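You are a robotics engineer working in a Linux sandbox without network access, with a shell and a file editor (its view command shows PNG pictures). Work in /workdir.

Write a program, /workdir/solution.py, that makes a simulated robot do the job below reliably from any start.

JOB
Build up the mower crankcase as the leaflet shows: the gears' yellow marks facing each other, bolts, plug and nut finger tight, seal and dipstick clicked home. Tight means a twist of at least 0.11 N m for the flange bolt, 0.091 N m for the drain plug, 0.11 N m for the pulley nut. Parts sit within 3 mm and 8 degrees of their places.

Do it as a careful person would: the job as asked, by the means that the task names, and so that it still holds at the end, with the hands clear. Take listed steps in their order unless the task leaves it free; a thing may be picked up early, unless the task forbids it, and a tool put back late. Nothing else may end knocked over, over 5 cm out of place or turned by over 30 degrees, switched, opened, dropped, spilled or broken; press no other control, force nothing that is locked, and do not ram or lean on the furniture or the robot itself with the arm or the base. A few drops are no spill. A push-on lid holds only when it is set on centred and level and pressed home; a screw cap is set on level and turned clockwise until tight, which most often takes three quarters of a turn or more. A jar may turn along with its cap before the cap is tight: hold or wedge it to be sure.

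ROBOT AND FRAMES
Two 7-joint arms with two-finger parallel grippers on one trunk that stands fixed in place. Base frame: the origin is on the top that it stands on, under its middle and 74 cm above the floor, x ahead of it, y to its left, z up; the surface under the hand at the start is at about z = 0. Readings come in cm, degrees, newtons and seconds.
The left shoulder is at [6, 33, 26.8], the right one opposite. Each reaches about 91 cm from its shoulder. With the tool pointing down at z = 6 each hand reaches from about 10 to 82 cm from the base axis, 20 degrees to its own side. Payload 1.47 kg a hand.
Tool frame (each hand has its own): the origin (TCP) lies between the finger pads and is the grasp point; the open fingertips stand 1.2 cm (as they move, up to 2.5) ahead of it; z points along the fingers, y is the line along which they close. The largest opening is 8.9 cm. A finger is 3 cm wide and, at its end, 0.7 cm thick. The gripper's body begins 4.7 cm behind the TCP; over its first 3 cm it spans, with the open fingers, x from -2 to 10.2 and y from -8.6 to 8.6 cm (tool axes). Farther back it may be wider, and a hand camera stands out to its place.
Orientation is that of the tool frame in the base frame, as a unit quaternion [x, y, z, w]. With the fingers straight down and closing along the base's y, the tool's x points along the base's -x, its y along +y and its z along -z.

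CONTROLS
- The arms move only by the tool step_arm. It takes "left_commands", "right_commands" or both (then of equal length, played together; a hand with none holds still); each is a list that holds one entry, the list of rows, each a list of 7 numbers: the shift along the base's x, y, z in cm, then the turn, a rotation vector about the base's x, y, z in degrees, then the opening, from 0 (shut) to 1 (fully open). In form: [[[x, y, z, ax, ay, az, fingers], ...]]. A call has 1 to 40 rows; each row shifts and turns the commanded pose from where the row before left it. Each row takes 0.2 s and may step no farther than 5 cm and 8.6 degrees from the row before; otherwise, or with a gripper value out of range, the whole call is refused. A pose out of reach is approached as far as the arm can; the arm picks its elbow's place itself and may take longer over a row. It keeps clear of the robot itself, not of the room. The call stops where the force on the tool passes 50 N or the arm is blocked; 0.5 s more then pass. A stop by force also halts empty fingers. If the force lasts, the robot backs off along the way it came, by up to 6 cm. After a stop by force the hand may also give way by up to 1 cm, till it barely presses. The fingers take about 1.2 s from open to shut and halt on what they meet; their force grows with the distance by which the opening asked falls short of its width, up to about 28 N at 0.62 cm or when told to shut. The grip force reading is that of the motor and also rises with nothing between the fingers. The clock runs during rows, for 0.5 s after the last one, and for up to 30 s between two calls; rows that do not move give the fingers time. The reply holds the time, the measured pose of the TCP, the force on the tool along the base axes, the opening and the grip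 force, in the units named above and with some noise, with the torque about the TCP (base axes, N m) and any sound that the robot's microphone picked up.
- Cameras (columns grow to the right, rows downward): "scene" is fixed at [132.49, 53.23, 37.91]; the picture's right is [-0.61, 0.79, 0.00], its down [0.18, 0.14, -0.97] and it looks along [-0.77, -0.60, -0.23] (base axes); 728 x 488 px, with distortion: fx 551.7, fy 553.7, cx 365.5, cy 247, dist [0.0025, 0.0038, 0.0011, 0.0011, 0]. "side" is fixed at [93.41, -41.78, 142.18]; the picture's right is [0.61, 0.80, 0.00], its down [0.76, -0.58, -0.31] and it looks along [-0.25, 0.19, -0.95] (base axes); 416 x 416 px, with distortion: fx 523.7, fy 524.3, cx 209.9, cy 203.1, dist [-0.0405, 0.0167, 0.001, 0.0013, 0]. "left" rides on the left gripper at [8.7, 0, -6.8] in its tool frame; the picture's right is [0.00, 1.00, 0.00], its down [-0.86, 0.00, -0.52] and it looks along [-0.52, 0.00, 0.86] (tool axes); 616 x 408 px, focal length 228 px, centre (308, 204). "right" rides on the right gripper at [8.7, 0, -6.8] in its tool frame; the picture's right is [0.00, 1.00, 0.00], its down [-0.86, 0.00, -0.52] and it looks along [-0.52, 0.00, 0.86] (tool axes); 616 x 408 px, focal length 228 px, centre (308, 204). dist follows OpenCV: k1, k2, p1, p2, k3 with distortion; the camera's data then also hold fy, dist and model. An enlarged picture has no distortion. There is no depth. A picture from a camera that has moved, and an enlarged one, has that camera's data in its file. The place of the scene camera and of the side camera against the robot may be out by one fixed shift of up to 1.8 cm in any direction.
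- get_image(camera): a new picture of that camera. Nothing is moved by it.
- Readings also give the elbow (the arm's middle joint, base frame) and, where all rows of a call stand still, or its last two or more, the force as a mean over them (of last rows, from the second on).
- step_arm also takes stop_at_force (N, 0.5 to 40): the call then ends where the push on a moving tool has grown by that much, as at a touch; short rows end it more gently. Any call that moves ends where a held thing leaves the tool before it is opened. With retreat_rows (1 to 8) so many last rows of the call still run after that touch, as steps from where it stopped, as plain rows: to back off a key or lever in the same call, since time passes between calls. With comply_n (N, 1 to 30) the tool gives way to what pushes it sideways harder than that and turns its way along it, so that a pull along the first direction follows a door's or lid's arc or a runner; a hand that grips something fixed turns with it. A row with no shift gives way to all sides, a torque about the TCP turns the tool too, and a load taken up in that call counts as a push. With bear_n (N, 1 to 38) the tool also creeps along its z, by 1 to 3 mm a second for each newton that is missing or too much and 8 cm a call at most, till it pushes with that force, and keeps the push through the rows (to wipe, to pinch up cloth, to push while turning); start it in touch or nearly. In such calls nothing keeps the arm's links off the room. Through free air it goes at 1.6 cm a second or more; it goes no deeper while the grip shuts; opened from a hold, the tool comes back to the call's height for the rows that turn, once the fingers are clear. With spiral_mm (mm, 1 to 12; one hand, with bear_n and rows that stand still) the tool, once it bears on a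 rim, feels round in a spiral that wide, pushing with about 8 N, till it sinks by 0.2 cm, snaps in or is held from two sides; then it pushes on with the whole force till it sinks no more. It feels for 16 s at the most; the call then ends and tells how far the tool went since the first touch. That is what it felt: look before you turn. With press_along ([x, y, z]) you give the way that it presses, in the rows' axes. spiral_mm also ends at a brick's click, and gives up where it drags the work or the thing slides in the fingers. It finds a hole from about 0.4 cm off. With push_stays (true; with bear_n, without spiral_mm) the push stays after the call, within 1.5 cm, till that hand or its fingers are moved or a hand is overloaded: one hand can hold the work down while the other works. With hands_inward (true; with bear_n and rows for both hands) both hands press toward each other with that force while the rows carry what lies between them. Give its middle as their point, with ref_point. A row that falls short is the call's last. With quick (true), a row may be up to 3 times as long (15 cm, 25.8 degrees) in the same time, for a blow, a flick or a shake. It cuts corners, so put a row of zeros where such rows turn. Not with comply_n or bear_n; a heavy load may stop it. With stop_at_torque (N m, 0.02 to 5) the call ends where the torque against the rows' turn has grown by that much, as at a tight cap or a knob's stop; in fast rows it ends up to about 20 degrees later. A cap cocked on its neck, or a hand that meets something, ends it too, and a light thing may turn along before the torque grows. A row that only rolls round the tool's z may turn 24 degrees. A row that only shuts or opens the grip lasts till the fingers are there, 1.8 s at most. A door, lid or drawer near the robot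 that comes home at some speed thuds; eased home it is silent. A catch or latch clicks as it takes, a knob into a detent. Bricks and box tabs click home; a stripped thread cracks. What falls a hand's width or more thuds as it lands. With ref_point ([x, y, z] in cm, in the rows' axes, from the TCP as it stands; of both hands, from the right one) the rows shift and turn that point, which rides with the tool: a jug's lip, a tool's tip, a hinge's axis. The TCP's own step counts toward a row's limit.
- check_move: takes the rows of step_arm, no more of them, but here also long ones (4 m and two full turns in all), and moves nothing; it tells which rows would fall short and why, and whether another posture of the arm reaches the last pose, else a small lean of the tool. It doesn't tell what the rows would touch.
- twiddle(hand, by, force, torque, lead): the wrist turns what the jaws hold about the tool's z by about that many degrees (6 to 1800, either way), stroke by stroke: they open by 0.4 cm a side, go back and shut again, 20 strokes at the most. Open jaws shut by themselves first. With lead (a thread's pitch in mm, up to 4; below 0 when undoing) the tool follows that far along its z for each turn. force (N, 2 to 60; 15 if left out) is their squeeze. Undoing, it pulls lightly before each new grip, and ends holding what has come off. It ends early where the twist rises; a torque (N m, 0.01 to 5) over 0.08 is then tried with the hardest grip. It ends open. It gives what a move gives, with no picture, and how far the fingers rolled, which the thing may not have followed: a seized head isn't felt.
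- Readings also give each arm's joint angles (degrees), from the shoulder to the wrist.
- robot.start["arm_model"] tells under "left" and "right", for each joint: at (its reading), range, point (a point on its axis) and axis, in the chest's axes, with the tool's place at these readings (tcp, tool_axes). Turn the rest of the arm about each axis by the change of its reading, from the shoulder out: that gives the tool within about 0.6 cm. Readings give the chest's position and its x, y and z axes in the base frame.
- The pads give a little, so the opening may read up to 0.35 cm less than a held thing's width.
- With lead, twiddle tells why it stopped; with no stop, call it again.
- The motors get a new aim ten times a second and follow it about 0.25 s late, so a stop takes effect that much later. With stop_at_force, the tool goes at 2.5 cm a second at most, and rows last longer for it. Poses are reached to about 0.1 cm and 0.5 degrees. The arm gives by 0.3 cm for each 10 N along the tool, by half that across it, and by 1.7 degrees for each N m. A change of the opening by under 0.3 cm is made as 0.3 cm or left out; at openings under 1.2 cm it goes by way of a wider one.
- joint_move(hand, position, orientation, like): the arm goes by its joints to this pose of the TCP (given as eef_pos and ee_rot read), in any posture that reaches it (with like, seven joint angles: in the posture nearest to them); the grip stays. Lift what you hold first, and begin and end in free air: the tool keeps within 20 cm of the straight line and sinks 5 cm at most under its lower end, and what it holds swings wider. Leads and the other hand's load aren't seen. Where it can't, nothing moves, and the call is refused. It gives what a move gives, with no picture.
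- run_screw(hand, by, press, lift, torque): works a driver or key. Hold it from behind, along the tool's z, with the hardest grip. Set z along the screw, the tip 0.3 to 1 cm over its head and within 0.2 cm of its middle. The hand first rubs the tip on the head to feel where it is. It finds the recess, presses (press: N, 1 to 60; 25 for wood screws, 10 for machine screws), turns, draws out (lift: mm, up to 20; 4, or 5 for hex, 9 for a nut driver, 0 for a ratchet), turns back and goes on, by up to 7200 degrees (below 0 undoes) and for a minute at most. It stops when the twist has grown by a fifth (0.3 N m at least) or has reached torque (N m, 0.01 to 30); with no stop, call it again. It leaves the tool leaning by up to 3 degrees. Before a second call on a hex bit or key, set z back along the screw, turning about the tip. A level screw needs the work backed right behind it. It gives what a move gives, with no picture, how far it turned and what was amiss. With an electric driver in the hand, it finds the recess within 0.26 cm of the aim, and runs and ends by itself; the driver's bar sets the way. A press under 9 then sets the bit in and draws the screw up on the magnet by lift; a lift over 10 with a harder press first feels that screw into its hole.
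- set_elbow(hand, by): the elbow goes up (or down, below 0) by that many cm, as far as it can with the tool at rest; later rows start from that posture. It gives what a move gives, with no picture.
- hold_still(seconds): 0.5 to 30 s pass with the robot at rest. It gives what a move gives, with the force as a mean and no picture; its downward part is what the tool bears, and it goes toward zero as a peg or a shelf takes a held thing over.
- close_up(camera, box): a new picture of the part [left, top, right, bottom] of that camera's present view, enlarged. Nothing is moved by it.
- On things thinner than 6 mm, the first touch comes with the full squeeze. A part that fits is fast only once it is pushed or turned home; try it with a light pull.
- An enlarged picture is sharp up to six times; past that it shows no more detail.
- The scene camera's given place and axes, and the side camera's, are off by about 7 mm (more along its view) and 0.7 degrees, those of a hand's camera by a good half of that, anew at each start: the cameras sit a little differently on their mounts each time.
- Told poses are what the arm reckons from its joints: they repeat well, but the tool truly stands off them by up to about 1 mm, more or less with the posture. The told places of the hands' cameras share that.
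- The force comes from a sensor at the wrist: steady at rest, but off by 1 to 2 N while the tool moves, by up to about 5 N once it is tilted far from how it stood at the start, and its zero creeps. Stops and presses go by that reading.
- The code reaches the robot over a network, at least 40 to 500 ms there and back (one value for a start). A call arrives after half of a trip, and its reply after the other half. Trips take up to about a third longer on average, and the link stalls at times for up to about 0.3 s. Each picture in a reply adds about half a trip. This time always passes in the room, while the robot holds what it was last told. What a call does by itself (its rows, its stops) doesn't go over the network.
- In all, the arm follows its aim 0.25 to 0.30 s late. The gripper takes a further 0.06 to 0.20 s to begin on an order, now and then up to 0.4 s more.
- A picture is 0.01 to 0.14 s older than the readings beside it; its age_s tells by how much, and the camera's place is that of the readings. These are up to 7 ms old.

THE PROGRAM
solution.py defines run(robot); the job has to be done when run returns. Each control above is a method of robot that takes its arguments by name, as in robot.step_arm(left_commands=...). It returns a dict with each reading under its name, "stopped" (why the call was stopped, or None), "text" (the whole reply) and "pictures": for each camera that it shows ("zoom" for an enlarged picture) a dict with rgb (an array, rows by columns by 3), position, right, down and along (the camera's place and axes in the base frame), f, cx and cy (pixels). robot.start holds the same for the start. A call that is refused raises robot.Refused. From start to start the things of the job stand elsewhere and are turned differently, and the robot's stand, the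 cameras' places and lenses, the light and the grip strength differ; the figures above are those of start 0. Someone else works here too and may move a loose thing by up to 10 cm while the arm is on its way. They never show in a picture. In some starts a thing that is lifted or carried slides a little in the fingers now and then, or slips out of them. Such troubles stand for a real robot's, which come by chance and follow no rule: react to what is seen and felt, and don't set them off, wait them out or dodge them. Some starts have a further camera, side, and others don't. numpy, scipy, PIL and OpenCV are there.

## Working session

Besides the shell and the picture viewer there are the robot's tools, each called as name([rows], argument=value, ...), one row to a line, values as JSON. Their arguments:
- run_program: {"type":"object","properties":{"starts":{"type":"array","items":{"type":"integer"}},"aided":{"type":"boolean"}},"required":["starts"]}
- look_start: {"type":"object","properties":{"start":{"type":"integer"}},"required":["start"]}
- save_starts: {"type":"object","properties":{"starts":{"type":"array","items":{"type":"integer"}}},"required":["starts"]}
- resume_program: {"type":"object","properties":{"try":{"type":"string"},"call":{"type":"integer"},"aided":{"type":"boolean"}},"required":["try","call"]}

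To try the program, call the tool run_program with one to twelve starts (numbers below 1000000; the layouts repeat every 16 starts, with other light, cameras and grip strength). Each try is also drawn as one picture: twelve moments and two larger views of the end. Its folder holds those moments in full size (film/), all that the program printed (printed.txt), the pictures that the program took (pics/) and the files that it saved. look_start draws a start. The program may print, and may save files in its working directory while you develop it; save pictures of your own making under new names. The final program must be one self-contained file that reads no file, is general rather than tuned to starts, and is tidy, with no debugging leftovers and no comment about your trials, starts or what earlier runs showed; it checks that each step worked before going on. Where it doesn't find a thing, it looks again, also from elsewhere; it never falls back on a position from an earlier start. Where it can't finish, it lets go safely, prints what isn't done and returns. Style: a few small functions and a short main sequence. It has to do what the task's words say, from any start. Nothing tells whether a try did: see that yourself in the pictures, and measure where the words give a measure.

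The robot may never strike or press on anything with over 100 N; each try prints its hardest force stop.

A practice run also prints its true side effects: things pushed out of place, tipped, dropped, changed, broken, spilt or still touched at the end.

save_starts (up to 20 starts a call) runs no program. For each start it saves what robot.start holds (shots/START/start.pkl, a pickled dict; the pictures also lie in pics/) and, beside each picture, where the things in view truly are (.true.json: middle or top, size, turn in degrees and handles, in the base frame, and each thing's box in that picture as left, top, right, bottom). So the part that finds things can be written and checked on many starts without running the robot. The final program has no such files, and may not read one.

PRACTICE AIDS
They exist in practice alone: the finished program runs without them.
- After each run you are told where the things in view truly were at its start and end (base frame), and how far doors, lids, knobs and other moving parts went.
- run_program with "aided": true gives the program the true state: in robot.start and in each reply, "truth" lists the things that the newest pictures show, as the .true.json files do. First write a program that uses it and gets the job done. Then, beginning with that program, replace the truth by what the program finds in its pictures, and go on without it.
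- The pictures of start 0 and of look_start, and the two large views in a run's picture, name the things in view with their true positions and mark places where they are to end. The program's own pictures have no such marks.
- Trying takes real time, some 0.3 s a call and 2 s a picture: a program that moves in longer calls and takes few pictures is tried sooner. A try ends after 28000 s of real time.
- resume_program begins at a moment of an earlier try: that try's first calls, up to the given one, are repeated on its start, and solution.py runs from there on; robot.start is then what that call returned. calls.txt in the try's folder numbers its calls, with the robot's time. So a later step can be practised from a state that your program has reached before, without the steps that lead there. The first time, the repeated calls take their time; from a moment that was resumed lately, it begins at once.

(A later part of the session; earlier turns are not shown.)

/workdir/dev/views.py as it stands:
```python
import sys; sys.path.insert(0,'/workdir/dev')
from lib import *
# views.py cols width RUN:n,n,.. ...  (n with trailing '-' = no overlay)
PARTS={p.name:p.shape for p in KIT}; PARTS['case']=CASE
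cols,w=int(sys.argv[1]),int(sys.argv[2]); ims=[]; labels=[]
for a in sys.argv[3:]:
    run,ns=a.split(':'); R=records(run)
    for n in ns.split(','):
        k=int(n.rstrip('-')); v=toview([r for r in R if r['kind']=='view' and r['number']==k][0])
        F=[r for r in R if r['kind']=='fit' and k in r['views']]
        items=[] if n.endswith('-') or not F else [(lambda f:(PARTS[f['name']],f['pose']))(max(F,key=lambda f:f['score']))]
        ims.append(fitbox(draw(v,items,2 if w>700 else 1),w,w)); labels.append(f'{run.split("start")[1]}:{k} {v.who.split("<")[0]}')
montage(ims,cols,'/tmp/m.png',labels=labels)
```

```bash
cd /workdir && grep "EXAMINE crank" runs/023_*/out.txt runs/021_*/out.txt | cut -c1-130; grep -n "view.*overview" runs/023_start44/out.txt | head -12; python3 dev/views.py 3 620 023_start44:26-,34-,40-,47,192-,194-
```

```text
runs/023_start34/out.txt: EXAMINE crank gear (array([  -0.03,    0.01,    0.02,    0.7 , -114.03,    0.5 ]), 0.66, 'misfit', 0.11,
runs/023_start37/out.txt: EXAMINE crank gear (array([  0.03,   0.03,   0.05,   1.05, -51.86,  -1.96]), 0.58, 'misfit', 0.25, True)
runs/023_start44/out.txt: EXAMINE crank gear (array([ -0.04,  -0.01,   0.02,   0.35, -63.91,   0.57]), 0.62, 'misfit', 0.13, True)
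runs/023_start47/out.txt: EXAMINE crank gear (array([  0.02,   0.02,  -0.04,   0.52, -23.42,   1.39]), 0.62, 'misfit', 0.17, True)
runs/021_start0/out.txt: EXAMINE crank gear (array([-0.06, -0.01,  0.06,  0.48, -8.05, -1.6 ]), np.float64(0.7), np.True_)
runs/021_start1/out.txt: EXAMINE crank gear (array([-0.02, -0.01,  0.07,  0.57,  1.75, -3.86]), np.float64(0.6), np.True_)
runs/021_start10/out.txt: EXAMINE crank gear (array([   0.1 ,    0.04,    0.06,    0.42, -140.05,    2.35]), np.float64(0.63), np.
runs/021_start13/out.txt: EXAMINE crank gear (array([-0.02, -0.  ,  0.04,  0.47, 93.84, -4.69]), np.float64(0.65), np.True_)
runs/021_start14/out.txt: EXAMINE crank gear (array([  0.03,  -0.02,   0.05,   0.72, 132.12,  -5.03]), np.float64(0.62), np.True_)
runs/021_start3/out.txt: EXAMINE crank gear (array([   0.03,    0.03,    0.08,    0.88, -158.41,   -1.13]), np.float64(0.66), np.T
runs/021_start4/out.txt: EXAMINE crank gear (array([   0.02,   -0.06,    0.07,    0.88, -124.69,   -1.19]), np.float64(0.65), np.T
runs/021_start8/out.txt: EXAMINE crank gear (array([   0.03,   -0.01,    0.02,    0.62, -103.35,   -1.95]), np.float64(0.61), np.T
86:  view 16 overview<memorise<install f=537
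163:  view 26 overview<memorise<install f=528
297:  view 40 overview<memorise<install f=537
482:  view 65 overview<fallen<fallen<trace<install f=537
756:  view 106 overview<fallen<fallen<trace<install f=537
1006:  view 143 overview<fallen<fallen<trace<install f=537
1231:  view 176 overview<fallen<fallen<trace<install f=537
1343:  view 194 overview<memorise<install f=537
1418:  view 204 overview<memorise<install f=537
1511:  view 216 overview<memorise<install f=537
1632:  view 228 overview<memorise<install f=540
1756:  view 242 overview<memorise<install f=537
```

View /tmp/m.png

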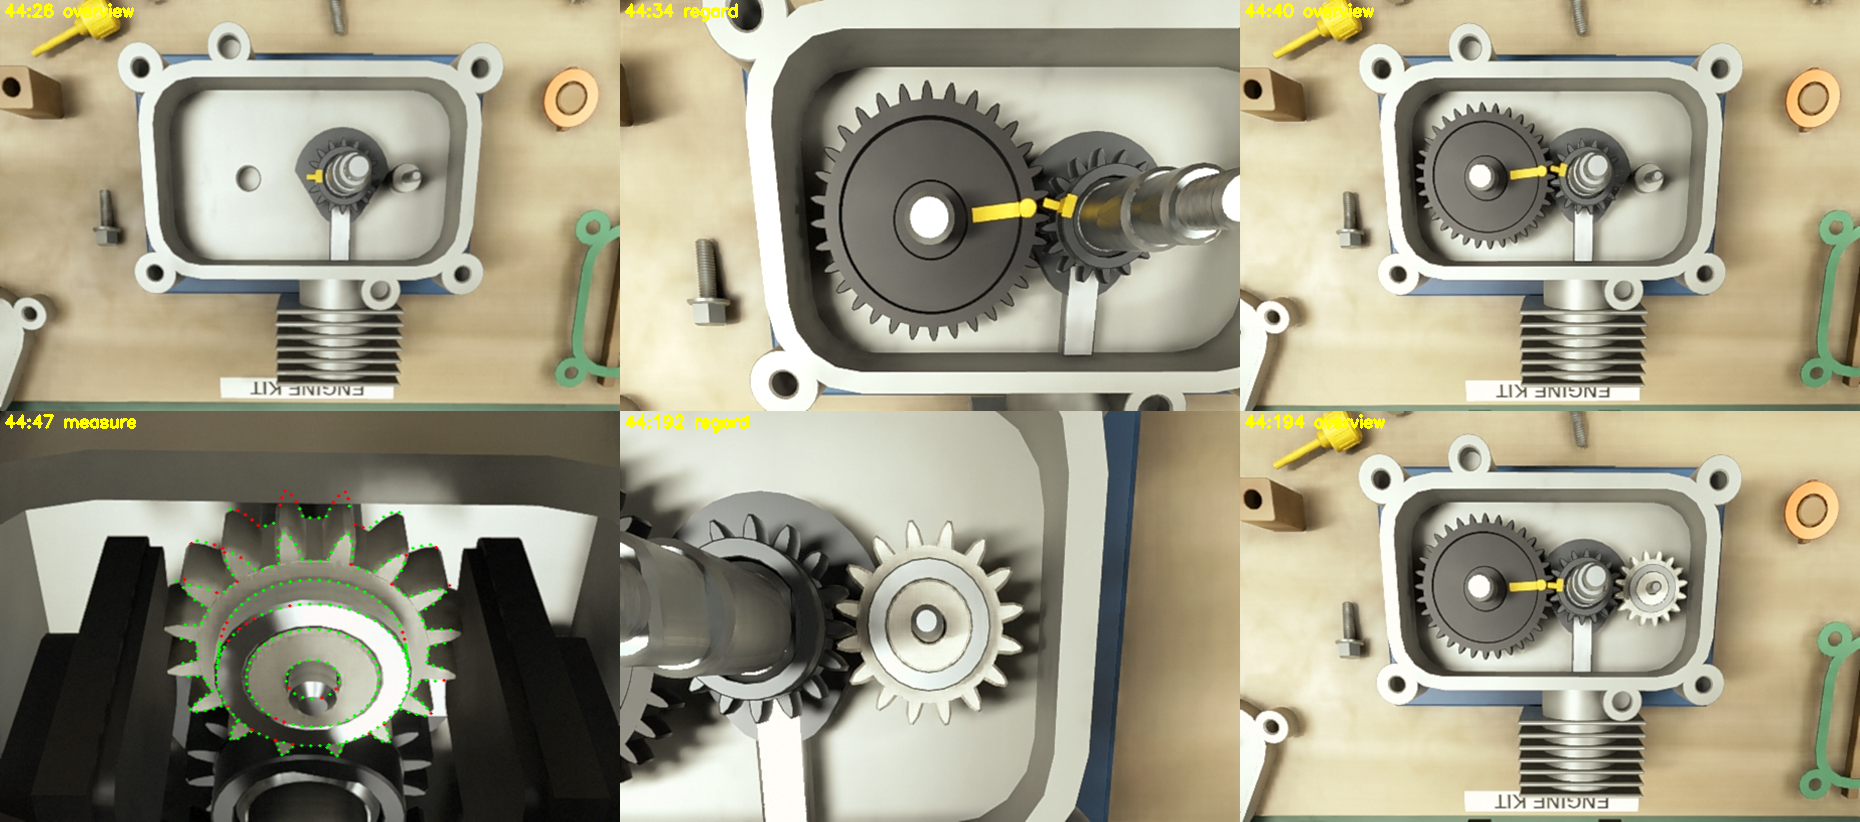

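```bash
cd /workdir && python3 dev/views.py 3 620 023_start44:31,32-,33,24-,25-,35-; grep -h "lower<lower" runs/02[13]_start*/out.txt | wc -l; python3 dev/lowers.py 023 0 1 2 | cut -c1-220 | head -60; python3 dev/lowers.py 021 1 2 | cut -c1-220
```

```text
375
34 s0 at 0.03,-1.88 z9.58 t0.1 | F5 +0.00,+0.04 z9.11 | => T z9.10 t0.4
37 s0 at 0.05,-1.87 z9.54 t0.4 | F5 -0.01,-0.01 z9.08 | => T z9.10 t0.9
44 s0 at -0.01,-1.84 z9.61 t0.1 | F5 +0.02,-0.01 z8.95 | => T z8.98 t0.4
47 s0 at 0.01,-1.82 z9.64 t0.1 | F5 -0.01,-0.04 z9.01 | => T z9.01 t0.9
34 s1 at 0.06,3.60 z7.00 t0.4 | F5 -0.04,+0.04 z5.00 f-1,-1,3 | => T z5.00 t0.1
37 s1 at 0.02,3.66 z7.00 t0.4 | F5 -0.01,-0.02 z4.95 | => T z4.95 t0.4
44 s1 at -0.03,3.62 z6.97 t0.1 | F5T +0.04,-0.04 z5.73 | S -0.02,-0.06 z4.88 f0,-3,8 | F6 -0.01,-0.06 z4.88 f-1,-3,11 | => T z4.97 t0.1
34 s2 at 0.01,-5.42 z10.57 t0.2 | F5 +0.01,+0.02 z7.55 | => T z7.57 t0.2
37 s2 at 0.07,-5.47 z10.47 t0.1 | F5T -0.02,+0.06 z9.93 | S -0.06,+0.09 z7.54 | F6 -0.03,+0.10 z7.54 f-2,-1,4 | => T z7.57 t0.4
44 s2 at -0.02,-5.42 z10.50 t0.5 | F5T +0.02,+0.03 z8.49 | S +0.05,+0.01 z8.35 | F6T +0.05,+0.01 z8.35 | S +0.03,-0.04 z8.31 | F12T +0.04,-0.04 z8.32 | => F z8.41 t4.0
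44 s2 at -0.03,-5.42 z10.48 t0.5 | F5T +0.07,+0.03 z8.51 | S +0.03,+0.07 z8.40 | F6T +0.03,+0.07 z8.40 | S +0.02,+0.07 z8.31 f10,0,6 | F12T +0.01,+0.07 z8.30 | => F z8.41 t4.0
44 s2 at -0.02,-5.48 z10.55 t0.1 | F5T +0.04,+0.07 z8.54 | S -0.01,+0.09 z8.41 | F6T -0.01,+0.09 z8.41 | S -0.03,+0.05 z8.41 | F12T -0.03,+0.06 z8.41 | => F z8.44 t3.8
44 s2 at 0.04,-5.42 z10.41 t0.2 | F5T +0.04,+0.03 z8.51 | S +0.02,+0.09 z8.38 | F6T +0.02,+0.09 z8.38 | S -0.03,+0.04 z8.38 | F12 -0.02,+0.04 z8.37 f-5,-4,11 | => F z8.42 t3.9
44 s2 at 0.06,-5.45 z10.50 t0.2 | F5T -0.06,+0.01 z8.51 | S -0.09,+0.05 z8.38 | F6T -0.09,+0.05 z8.38 | S -0.09,+0.00 z8.35 | F12T -0.09,+0.00 z8.35 | => F z8.43 t4.0
44 s2 at 0.06,-5.45 z10.54 t0.0 | F5T -0.01,+0.03 z9.92 | S -0.10,+0.00 z8.42 | F6T -0.09,+0.01 z8.42 | S -0.11,-0.02 z8.41 | F12T -0.11,-0.02 z8.41 | => F z8.45 t3.7
44 s2 at -0.01,-5.44 z10.54 t0.2 | F5T +0.03,-0.01 z8.52 | S +0.03,+0.06 z8.40 | F6T +0.03,+0.06 z8.40 | S -0.02,+0.02 z8.40 | F12T -0.01,+0.02 z8.41 | => F z8.46 t3.6
44 s2 at -0.05,-5.35 z10.47 t0.4 | F5T +0.08,-0.03 z8.52 | S +0.03,-0.05 z8.42 | F6T +0.03,-0.05 z8.42 | S +0.00,-0.09 z8.41 | F12T +0.01,-0.09 z8.41 | => F z8.45 t3.6
44 s2 at -0.01,-5.48 z10.51 t0.1 | F5T +0.01,+0.05 z8.51 | S -0.03,+0.03 z8.40 | F6T -0.03,+0.03 z8.41 | S +0.00,+0.04 z8.36 | F12T +0.00,+0.04 z8.37 | => F z8.42 t4.0
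44 s2 at -0.06,-5.39 z10.46 t0.4 | F5T +0.03,-0.04 z8.50 | S +0.06,+0.03 z8.37 | F6T +0.06,+0.03 z8.37 | S +0.01,-0.01 z8.38 | F12T +0.01,-0.01 z8.38 | => F z8.43 t3.5
44 s2 at 0.05,-5.38 z10.51 t0.3 | F5T -0.02,-0.01 z9.88 | S -0.09,-0.02 z8.39 | F6T -0.09,-0.03 z8.39 | S -0.06,-0.01 z8.34 | F12T -0.06,-0.02 z8.35 | => F z8.41 t3.7
44 s2 at 0.03,-5.40 z10.52 t0.4 | F5T +0.01,+0.02 z9.94 | S -0.09,-0.01 z8.41 | F6T -0.09,-0.01 z8.42 | S -0.10,-0.03 z8.40 | F12T -0.10,-0.03 z8.41 | => F z8.44 t3.9
44 s2 at -0.04,-5.33 z10.56 t0.3 | F5T +0.06,-0.03 z8.51 | S +0.00,-0.06 z8.39 | F6T +0.00,-0.06 z8.39 | S +0.00,-0.07 z8.34 | F12 +0.01,-0.07 z8.33 f-4,-3,9 | => F z8.40 t3.8
44 s2 at 0.03,-5.50 z10.55 t0.5 | F5T +0.00,+0.07 z8.50 | S +0.03,+0.16 z8.38 | F6T +0.03,+0.16 z8.38 | S +0.00,+0.13 z8.37 | F12T +0.01,+0.13 z8.38 | => F z8.44 t3.6
44 s2 at 0.00,-5.45 z10.53 t0.1 | F5T +0.01,+0.04 z8.52 | S -0.05,+0.05 z8.40 | F6T -0.05,+0.05 z8.40 | S -0.04,+0.03 z8.36 | F12T -0.03,+0.03 z8.36 | => F z8.41 t3.8
44 s2 at -0.03,-5.46 z10.46 t0.3 | F5T +0.06,+0.02 z8.54 | S +0.01,+0.06 z8.35 | F6T +0.02,+0.06 z8.35 | S -0.04,-0.01 z8.32 f8,-3,7 | F12T -0.03,+0.01 z8.30 | => F z8.40 t3.9
44 s2 at -0.05,-5.36 z10.50 t0.1 | F5 +0.04,+0.01 z7.54 | => T z7.57 t0.2
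47 s2 at 0.00,-5.51 z10.48 t0.4 | F5T +0.01,+0.11 z9.84 | S -0.01,+0.19 z7.46 f-0,1,9 | F6 +0.00,+0.19 z7.46 f-2,0,13 | => T z7.52 t0.3
 0 s1 at 0.04,3.52 z6.99 t0.2 | F5 +0.01,+0.03 z4.92 | => T z4.93 t0.0
 1 s1 at 0.00,3.53 z6.92 t0.1 | F5 -0.01,+0.02 z4.97 | => T z4.97 t0.1
10 s1 at 0.02,3.54 z6.99 t0.6 | F5 +0.03,+0.05 z4.98 | => T z4.97 t0.2
13 s1 at -0.07,3.67 z7.01 t0.4 | F5 +0.08,-0.06 z4.99 | => T z4.99 t0.2
14 s1 at -0.04,3.58 z6.99 t0.1 | F5 +0.09,+0.00 z4.96 | => T z4.95 t0.2
 3 s1 at 0.08,3.49 z7.00 t0.2 | F5 -0.02,+0.05 z4.95 | => T z4.94 t0.4
 4 s1 at 0.03,3.52 z6.98 t0.1 | F5 -0.01,+0.04 z4.98 | => T z4.97 t0.4
 8 s1 at -0.08,3.54 z6.96 t0.4 | F5 +0.08,+0.04 z5.00 f-1,-2,4 | => T z4.99 t0.8
 0 s2 at 0.01,-5.47 z10.49 t0.3 | F5T +0.00,+0.10 z9.84 | S -0.02,+0.11 z7.47 | F6 -0.02,+0.12 z7.47 | => T z7.50 t0.6
 1 s2 at 0.04,-5.46 z10.52 t0.1 | F5T +0.02,+0.07 z9.89 | S -0.07,+0.01 z7.53 | F6 -0.06,+0.01 z7.53 | => T z7.56 t0.5
10 s2 at 0.03,-5.51 z10.43 t0.2 | F5 +0.00,+0.07 z7.54 | => T z7.56 t0.1
13 s2 at -0.11,-5.48 z10.52 t0.4 | F5T +0.08,+0.10 z8.31 | S +0.11,+0.16 z7.51 | F6 +0.16,+0.16 z7.51 | => T z7.55 t0.1
14 s2 at 0.05,-5.55 z10.62 t0.5 | F5T -0.01,+0.12 z9.89 | S -0.01,+0.19 z7.50 | F6 -0.01,+0.22 z7.50 | => T z7.53 t0.5
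 3 s2 at 0.05,-5.45 z10.55 t0.3 | F5 +0.02,+0.03 z7.50 | => T z7.52 t0.2
 4 s2 at 0.09,-5.45 z10.52 t0.1 | F5T -0.04,+0.06 z9.88 | S -0.12,-0.02 z7.54 | F6 -0.10,-0.02 z7.54 | => T z7.57 t0.7
 8 s2 at 0.03,-5.42 z10.53 t0.5 | F5T -0.06,+0.04 z8.10 | S +0.01,+0.04 z7.55 | F6 +0.01,+0.04 z7.55 | => T z7.60 t0.7
```

View /tmp/m.png

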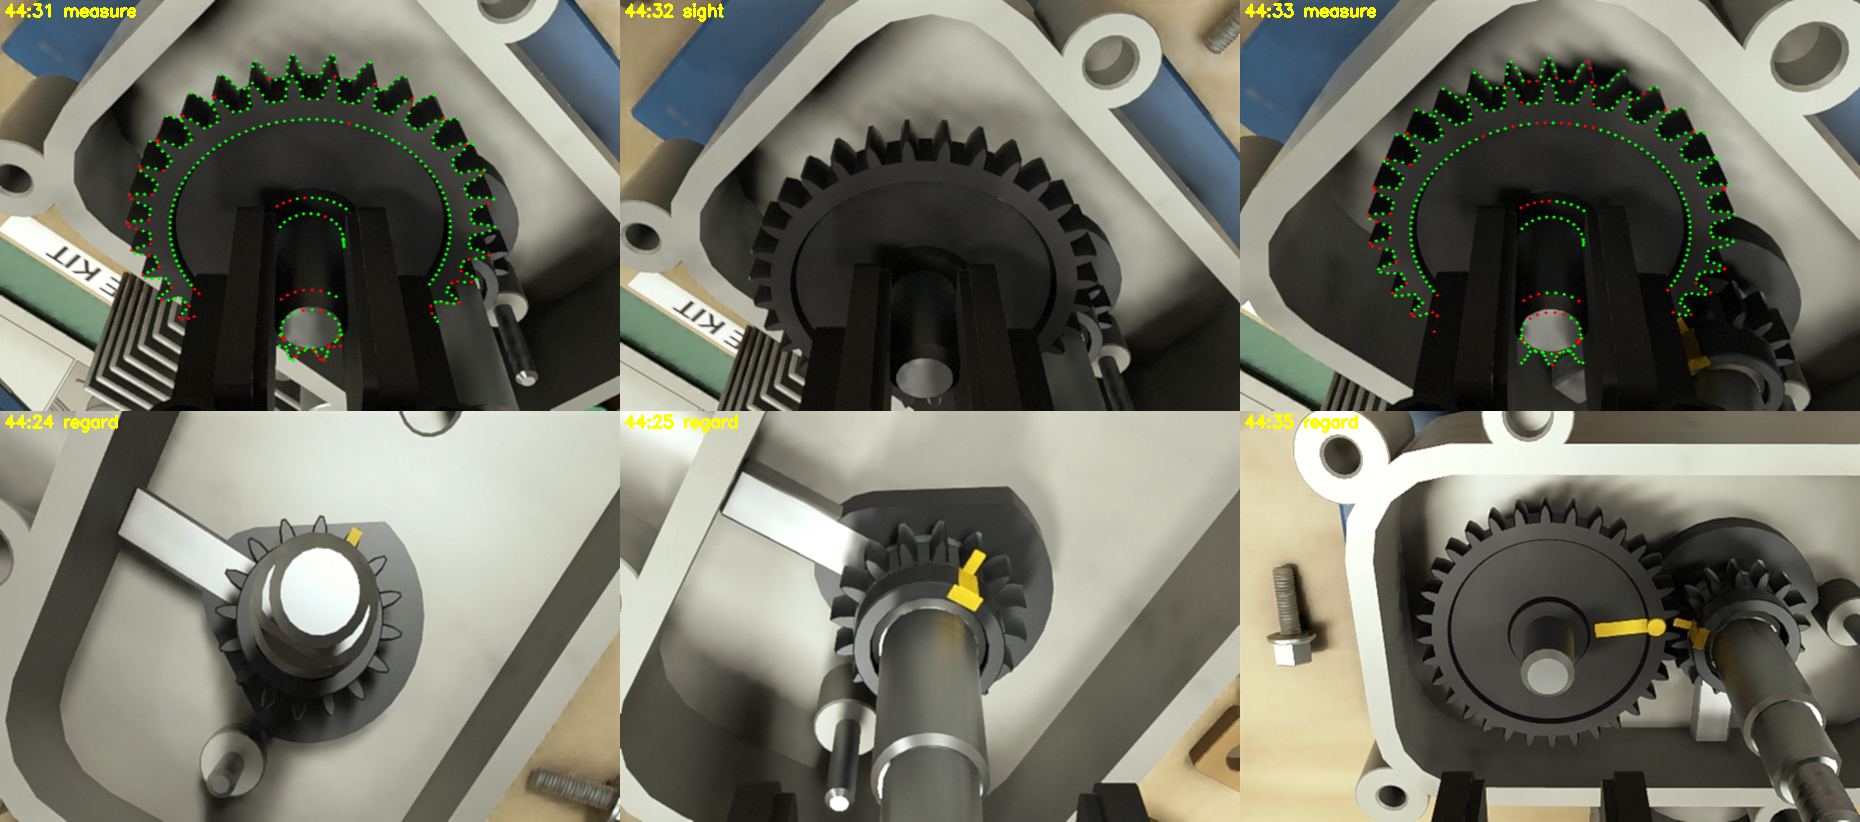

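```bash
cd /workdir && wc -l src/*.py dev/*.py | tail -60 && cat src/a_geometry.py src/b_vision.py
```

```text
    76 src/a_geometry.py
   224 src/b_vision.py
   145 src/c_models.py
   245 src/d_search.py
   314 src/e_hand.py
   195 src/f_bench.py
   114 src/g_grasps.py
   233 src/h_handling.py
    78 src/i_gasket.py
   198 src/j_building.py
    83 src/z_main.py
     6 dev/build.py
    63 dev/core0.py
    28 dev/e1.py
    53 dev/e10.py
    16 dev/e2.py
    15 dev/e3.py
    34 dev/e4.py
    36 dev/e5.py
    13 dev/e6.py
    52 dev/e7.py
    21 dev/e8.py
    45 dev/e9.py
     6 dev/edit.py
     9 dev/find.py
     2 dev/fp.py
    68 dev/hooks.py
    91 dev/lib.py
    19 dev/log.py
    19 dev/lowers.py
    56 dev/mock.py
    16 dev/mont.py
    25 dev/t_exam.py
    36 dev/t_insp.py
    44 dev/t_inv.py
    24 dev/t_loose.py
    17 dev/t_map.py
    19 dev/t_plan.py
    24 dev/t_room.py
    21 dev/util.py
    13 dev/views.py
  2796 total
"""Builds up the mower crankcase as the leaflet shows.

Every part is found with the hand cameras by fitting a model of its edges, picked with a grasp that
is checked against a height map, measured again in the hand, put in and inspected.
Lengths are in cm, angles in degrees, forces in N. Poses are 4x4 matrices.
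"""
import contextlib
import copy
import functools
import itertools

import cv2
import numpy as np
from scipy import ndimage, optimize
from scipy.spatial.transform import Rotation

X, Y, Z = np.eye(3)
RANDOM = np.random.default_rng(0)


# ---------------------------------------------------------------- poses

def shift(x=0.0, y=0.0, z=0.0):
    pose = np.eye(4)
    pose[:3, 3] = x, y, z
    return pose


def turn(axis, degrees=1.0):
    pose = np.eye(4)
    pose[:3, :3] = cv2.Rodrigues(np.radians(degrees) * np.asarray(axis, float))[0]
    return pose


def frame(position, axes):
    pose = shift(*position)
    pose[:3, :3] = axes
    return pose


def nudge(pose, step):
    """The pose shifted by step[:3] and turned about its own origin by step[3:], in the outer axes."""
    return frame(pose[:3, 3] + step[:3], turn(step[3:])[:3, :3] @ pose[:3, :3])


def offset(start, end):
    """The step for which nudge(start, step) is end."""
    spin = Rotation.from_matrix(end[:3, :3] @ start[:3, :3].T).as_rotvec()
    return np.r_[end[:3, 3] - start[:3, 3], np.degrees(spin)]


def carry(pose, points):
    return np.asarray(points) @ pose[:3, :3].T + pose[:3, 3]


def norm(vectors):
    return np.linalg.norm(vectors, axis=-1)


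def unit(vectors):
    return vectors / (norm(vectors)[..., None] + 1e-12)


def heading(vector):
    return np.degrees(np.arctan2(vector[1], vector[0]))


def tilt(pose):
    return np.degrees(np.arccos(np.clip(pose[2, 2], -1, 1)))


def wrap(angle, period=360.0):
    return (angle + period / 2) % period - period / 2


inv = np.linalg.inv


# ---------------------------------------------------------------- edge models and their fit

def dotted(corners, spacing):
    """Evenly spaced points along a polyline, each followed by its direction."""
    corners = np.asarray(corners, float)
    run = np.r_[0, np.cumsum(norm(np.diff(corners, axis=0)))]
    count = max(int(run[-1] / spacing), 1)
    at = (np.arange(count) + 0.5) * run[-1] / count
    leg = np.searchsorted(run, at) - 1
    way = unit(corners[leg + 1] - corners[leg])
    return np.c_[corners[leg] + way * (at - run[leg])[:, None], way]


def ring(radius, z, x=0.0, y=0.0, section=None):
    angle = np.radians(np.arange(0, 360.1, 0.5))
    radius = radius * (section(angle) if section else 1)
    return np.c_[x + radius * np.cos(angle), y + radius * np.sin(angle), z + 0 * angle]


def hexagon(angle):
    """Radius of a hexagon whose flats, one of them towards y, lie at distance 1."""
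    return 1 / np.cos(angle % (np.pi / 3) - np.pi / 6)


class Shape:
    """What a part looks like, in its own frame.

    A solid is a closed (radius, z) profile swept round z, with an optional cross-section in place
    of the circle; its corners give edges and it hides what lies behind it, except along the bore.
    Lines are further edges. Pieces are convex point sets that together enclose the solids.
    """

    def __init__(self, *solids, lines=(), bore=0.0, spacing=0.12):
        self.solids, self.pieces, self.bore = [], [], bore
        marks, walls = [dotted(line, spacing) for line in lines], []
        for profile, section in solids:
            profile = np.array(profile, float)
            mask = cv2.fillPoly(np.zeros((1000, 400), 'u1'), [np.int32(profile * 50 + [0.5, 200.5])], 1)
            self.solids.append((cv2.erode(mask, np.ones((3, 3))), section))
            marks += [dotted(ring(r, z, section=section), spacing) for r, z in profile if r > 0]
            for (r0, z0), (r1, z1) in zip(profile, np.roll(profile, -1, 0)):
                side = dotted([(r0, 0, z0), (r1, 0, z1)], spacing / 2)
                if z1 > z0:
                    ends = [ring(r, z, section=section if section is hexagon else None)[::30]
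                            for r, z in ((r0, z0), (r1, z1))]
                    self.pieces.append(np.vstack(np.linspace(*ends, int((z1 - z0) / 0.4) + 2)))
                if z1 - z0 > 0.15 and section is None:
                    walls.append(side)
                elif z1 - z0 > 0.15 and section is hexagon:
                    side = dotted([(r0 * 1.155, 0, z0), (r1 * 1.155, 0, z1)], spacing)
                    marks += [side @ np.kron(np.eye(2), turn(Z, a)[:3, :3]) for a in range(0, 360, 60)]
        self.marks, self.walls = np.vstack(marks), np.vstack(walls or [np.zeros((0, 6))])
        self.size = norm(np.ptp(self.marks[:, :3], axis=0))

    def upper(self, z):
        """The same shape without its edges below this height."""
        shape = copy.copy(self)
        shape.marks, shape.walls = (edges[edges[:, 2] >= z] for edges in (self.marks, self.walls))
        return shape

    def contains(self, points):
        x, y, z = np.moveaxis(points, -1, 0)
        row, inside = np.clip(z * 50 + 200.5, 0, 999).astype(int), np.zeros(x.shape, bool)
        for mask, section in self.solids:
            radius = np.hypot(x, y) / (section(np.arctan2(y, x)) if section else 1)
            inside |= mask[row, np.minimum(radius * 50 + 0.5, 399).astype(int)] > 0
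        return inside & (np.hypot(x, y) >= self.bore)

    def hides(self, points, eye):
        steps = np.arange(0.06, self.size, max(0.1, self.size / 50))[:, None, None]
        return self.contains(points + steps * unit(eye - points)).any(0)

    def edges(self, eye):
        """The corner and outline points that are seen from eye, with their directions."""
        r, _, z, dr, _, dz = self.walls.T
        cosine = (r + (eye[2] - z) * dr / dz) / (np.hypot(*eye[:2]) + 1e-9)
        edges = [self.marks]
        for side in (-1, 1):
            angle = np.arctan2(eye[1], eye[0]) + side * np.arccos(np.clip(cosine, -1, 1))
            c, s = np.cos(angle), np.sin(angle)
            edges.append(np.c_[r * c, r * s, z, dr * c, dr * s, dz][np.abs(cosine) < 1])
        edges = np.vstack(edges)
        return edges[~self.hides(edges[:, :3], eye)] if self.solids else edges


def clearness(tensor, nx, ny):
    """How clearly (0 to 1) the picture changes along (nx, ny) and not across it."""
    xx, xy, yy = np.moveaxis(tensor, -1, 0)
    along = np.maximum(xx * nx * nx + 2 * xy * nx * ny + yy * ny * ny, 0)
    clear = np.maximum(np.sqrt(along) - np.sqrt(np.maximum(xx + yy - along, 0)), 0)
    return clear / (clear + 0.03)


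class View:
    """A picture together with its camera's pose (columns right, down, along)."""

    def __init__(self, picture, pose):
        self.rgb, self.pose, self.f = picture['rgb'], pose, picture['f']
        self.centre = np.array([picture['cx'], picture['cy']]) - 0.5
        self.blind, self.cache = np.zeros(self.rgb.shape[:2], 'u1'), {}
        level = cv2.GaussianBlur(np.log(self.rgb.astype('f4') + 25), (0, 0), 0.9)
        gx, gy = (cv2.Scharr(level, -1, dx, 1 - dx, scale=1 / 32) for dx in (1, 0))
        self.tensor = np.dstack([(gx * gx).mean(2), (gx * gy).mean(2), (gy * gy).mean(2)])

    def project(self, points):
        local = (points - self.pose[:3, 3]) @ self.pose[:3, :3]
        return self.centre + self.f * local[..., :2] / np.maximum(local[..., 2:], 0.1)

    def ray(self, pixels, z):
        """Where the lines of sight through these pixels meet the height z."""
        way = np.insert((np.asarray(pixels) - self.centre) / self.f, 2, 1, axis=-1) @ self.pose[:3, :3].T
        return self.pose[:3, 3] + way * (z - self.pose[2, 3]) / way[..., 2:]

    def silhouette(self, points, grow=0):
        """Mask of the convex hull round the points."""
        corners = cv2.convexHull(np.int32(self.project(points).clip(-5000, 5000) + 0.5))
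        mask = cv2.fillConvexPoly(np.zeros_like(self.blind), corners, 1)
        return cv2.dilate(mask, np.ones((2 * grow + 1,) * 2)) > 0

    def shows(self, points):
        """Which points lie in the picture and outside its blind part (fingers, a held thing)."""
        pixels, corner = self.project(points), np.array(self.blind.shape[::-1]) - 3
        u, v = np.int32(np.clip(pixels, 0, corner)).T
        return ((pixels > 2) & (pixels < corner)).all(-1) & (self.blind[v, u] == 0)

    def trace(self, shape, pose):
        """The shape's visible edge points, their pixels and their normals in the picture."""
        edges = shape.edges(carry(inv(pose), self.pose[:3, 3]))
        edges = edges[self.shows(carry(pose, edges[:, :3]))]
        points = carry(pose, edges[:, :3])
        pixels = self.project(points)
        way = unit(self.project(carry(pose, edges[:, :3] + 0.01 * edges[:, 3:])) - pixels)
        return points, pixels, way[:, ::-1] * [1, -1]

    def sample(self, image, pixels):
        return cv2.remap(image, pixels.astype('f4'), None, cv2.INTER_LINEAR)

    def contrast(self, pixels, normals):
        """How clearly an edge runs across each normal; pixels has a row of places for each."""
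        return clearness(self.sample(self.tensor, pixels), *np.float32(normals.T[..., None]))

    def fields(self, slack):
        """For eight directions, the clearest edge within slack pixels of each pixel."""
        if slack not in self.cache:
            fields = [clearness(self.tensor, np.cos(a), np.sin(a)) for a in np.arange(8, dtype='f4') * np.pi / 8]
            fields = [cv2.blur(cv2.dilate(field, np.ones((2 * slack + 1,) * 2)), (3, 3)) for field in fields]
            self.cache[slack] = np.array(fields, 'f2')
        return self.cache[slack]


def profiles(shape, pose, views, basis, reach):
    """Contrast along each edge point's normal, and how far each basis step moves the point on it."""
    along, slopes, steps = [], [], np.arange(-reach, reach + 0.1, 0.5)
    for view in views:
        points, pixels, normals = view.trace(shape, pose)
        if len(points):
            along.append(view.contrast(pixels[:, None] + steps[:, None] * normals[:, None], normals))
            moved = points + 0.01 * (basis[:, None, :3]
                                     + np.cross(np.radians(basis[:, None, 3:]), points - pose[:3, 3]))
            slopes.append(((view.project(moved) - pixels) * normals).sum(-1).T * 100)
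    if not along:
        return np.zeros((1, len(steps))), np.zeros((1, len(basis)))
    return np.vstack(along), np.vstack(slopes)


def explore(along, slopes, start):
    """Random search, narrowing as it goes, for the step that lays most points on edges."""
    some = RANDOM.permutation(len(along))[:250]
    along, slopes, middle = along[some], slopes[some], along.shape[1] // 2
    mean, root = np.zeros(len(start)), np.eye(len(start))
    for count in (1500, 500, 300, 300, 300, 300):
        width = int(np.clip(np.median(norm(slopes @ root)) * 0.5, 2, 40))
        wide = ndimage.uniform_filter1d(ndimage.maximum_filter1d(along, width, 1), width + 1, 1)
        steps = mean + RANDOM.normal(size=(count, len(start))) @ root.T
        at = np.clip(2 * steps @ slopes.T + middle + 0.5, 0, 2 * middle).astype(int)
        merit = wide[np.arange(len(wide)), at].mean(1) - 0.002 * ((start + steps) ** 2).sum(1)
        best = np.argsort(-merit)[:20]
        elite = steps[best] - steps[best[:4]].mean(0)
        mean = steps[best[:4]].mean(0)
        root = np.linalg.cholesky(elite.T @ elite / 20 + 0.05 * root @ root.T)
    return mean


def settle(along, slopes, start):
    """The step that lays the points on their nearest edges, by weighted least squares."""
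    peaks = np.where(along >= ndimage.maximum_filter1d(along, 3, 1), along, 0)
    left, right = np.roll(along, 1, 1), np.roll(along, -1, 1)
    fine = np.clip((right - left) / (2 * (2 * along - left - right) + 1e-6), -0.5, 0.5)
    at = (np.arange(along.shape[1]) - along.shape[1] // 2 + fine) / 2
    step = np.zeros(len(start))
    for width in (2.0, 1.5, 1.2, 1.0, 0.8, 0.8):
        pull = peaks ** 2 * np.exp(-0.5 * ((at - (slopes @ step)[:, None]) / width) ** 2)
        total = pull.sum(1) + 1e-9
        weighted = slopes.T * (total / (total + 0.15)) * 0.3
        step = np.linalg.solve(weighted @ slopes + np.eye(len(step)),
                               weighted @ ((pull * at).sum(1) / total) - start)
    return step


def fit(shape, pose, views, spread, about=None, searches=1):
    """The pose near the given one that suits the views best, and how well it does (0 to 1).

    spread tells how far it may be off: three shifts and three turns, in the frame about if one is given.
    """
    about = shift(*pose[:3, 3]) if about is None else about
    basis = (np.kron(np.eye(2), about[:3, :3]) * spread).T[np.array(spread) > 0]
    basis[:, :3] += np.cross(np.radians(basis[:, 3:]), pose[:3, 3] - about[:3, 3])
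    step, found = np.zeros(len(basis)), pose
    for search in range(searches):
        scale = 0.4 ** search
        reach = np.percentile(norm(profiles(shape, found, views, basis * scale, 1)[1]), 90)
        along, slopes = profiles(shape, found, views, basis * scale, int(np.clip(2.5 * reach, 6, 120)))
        step += scale * explore(along, slopes, step)
        found = nudge(pose, step @ basis)
    for _ in range(3):
        step += settle(*profiles(shape, found, views, basis, 7), step)
        found = nudge(pose, step @ basis)
    return found, match(shape, found, views)


def match(shape, pose, views):
    return float(profiles(shape, pose, views, np.eye(6)[:1], 1)[0].max(1).mean())
```

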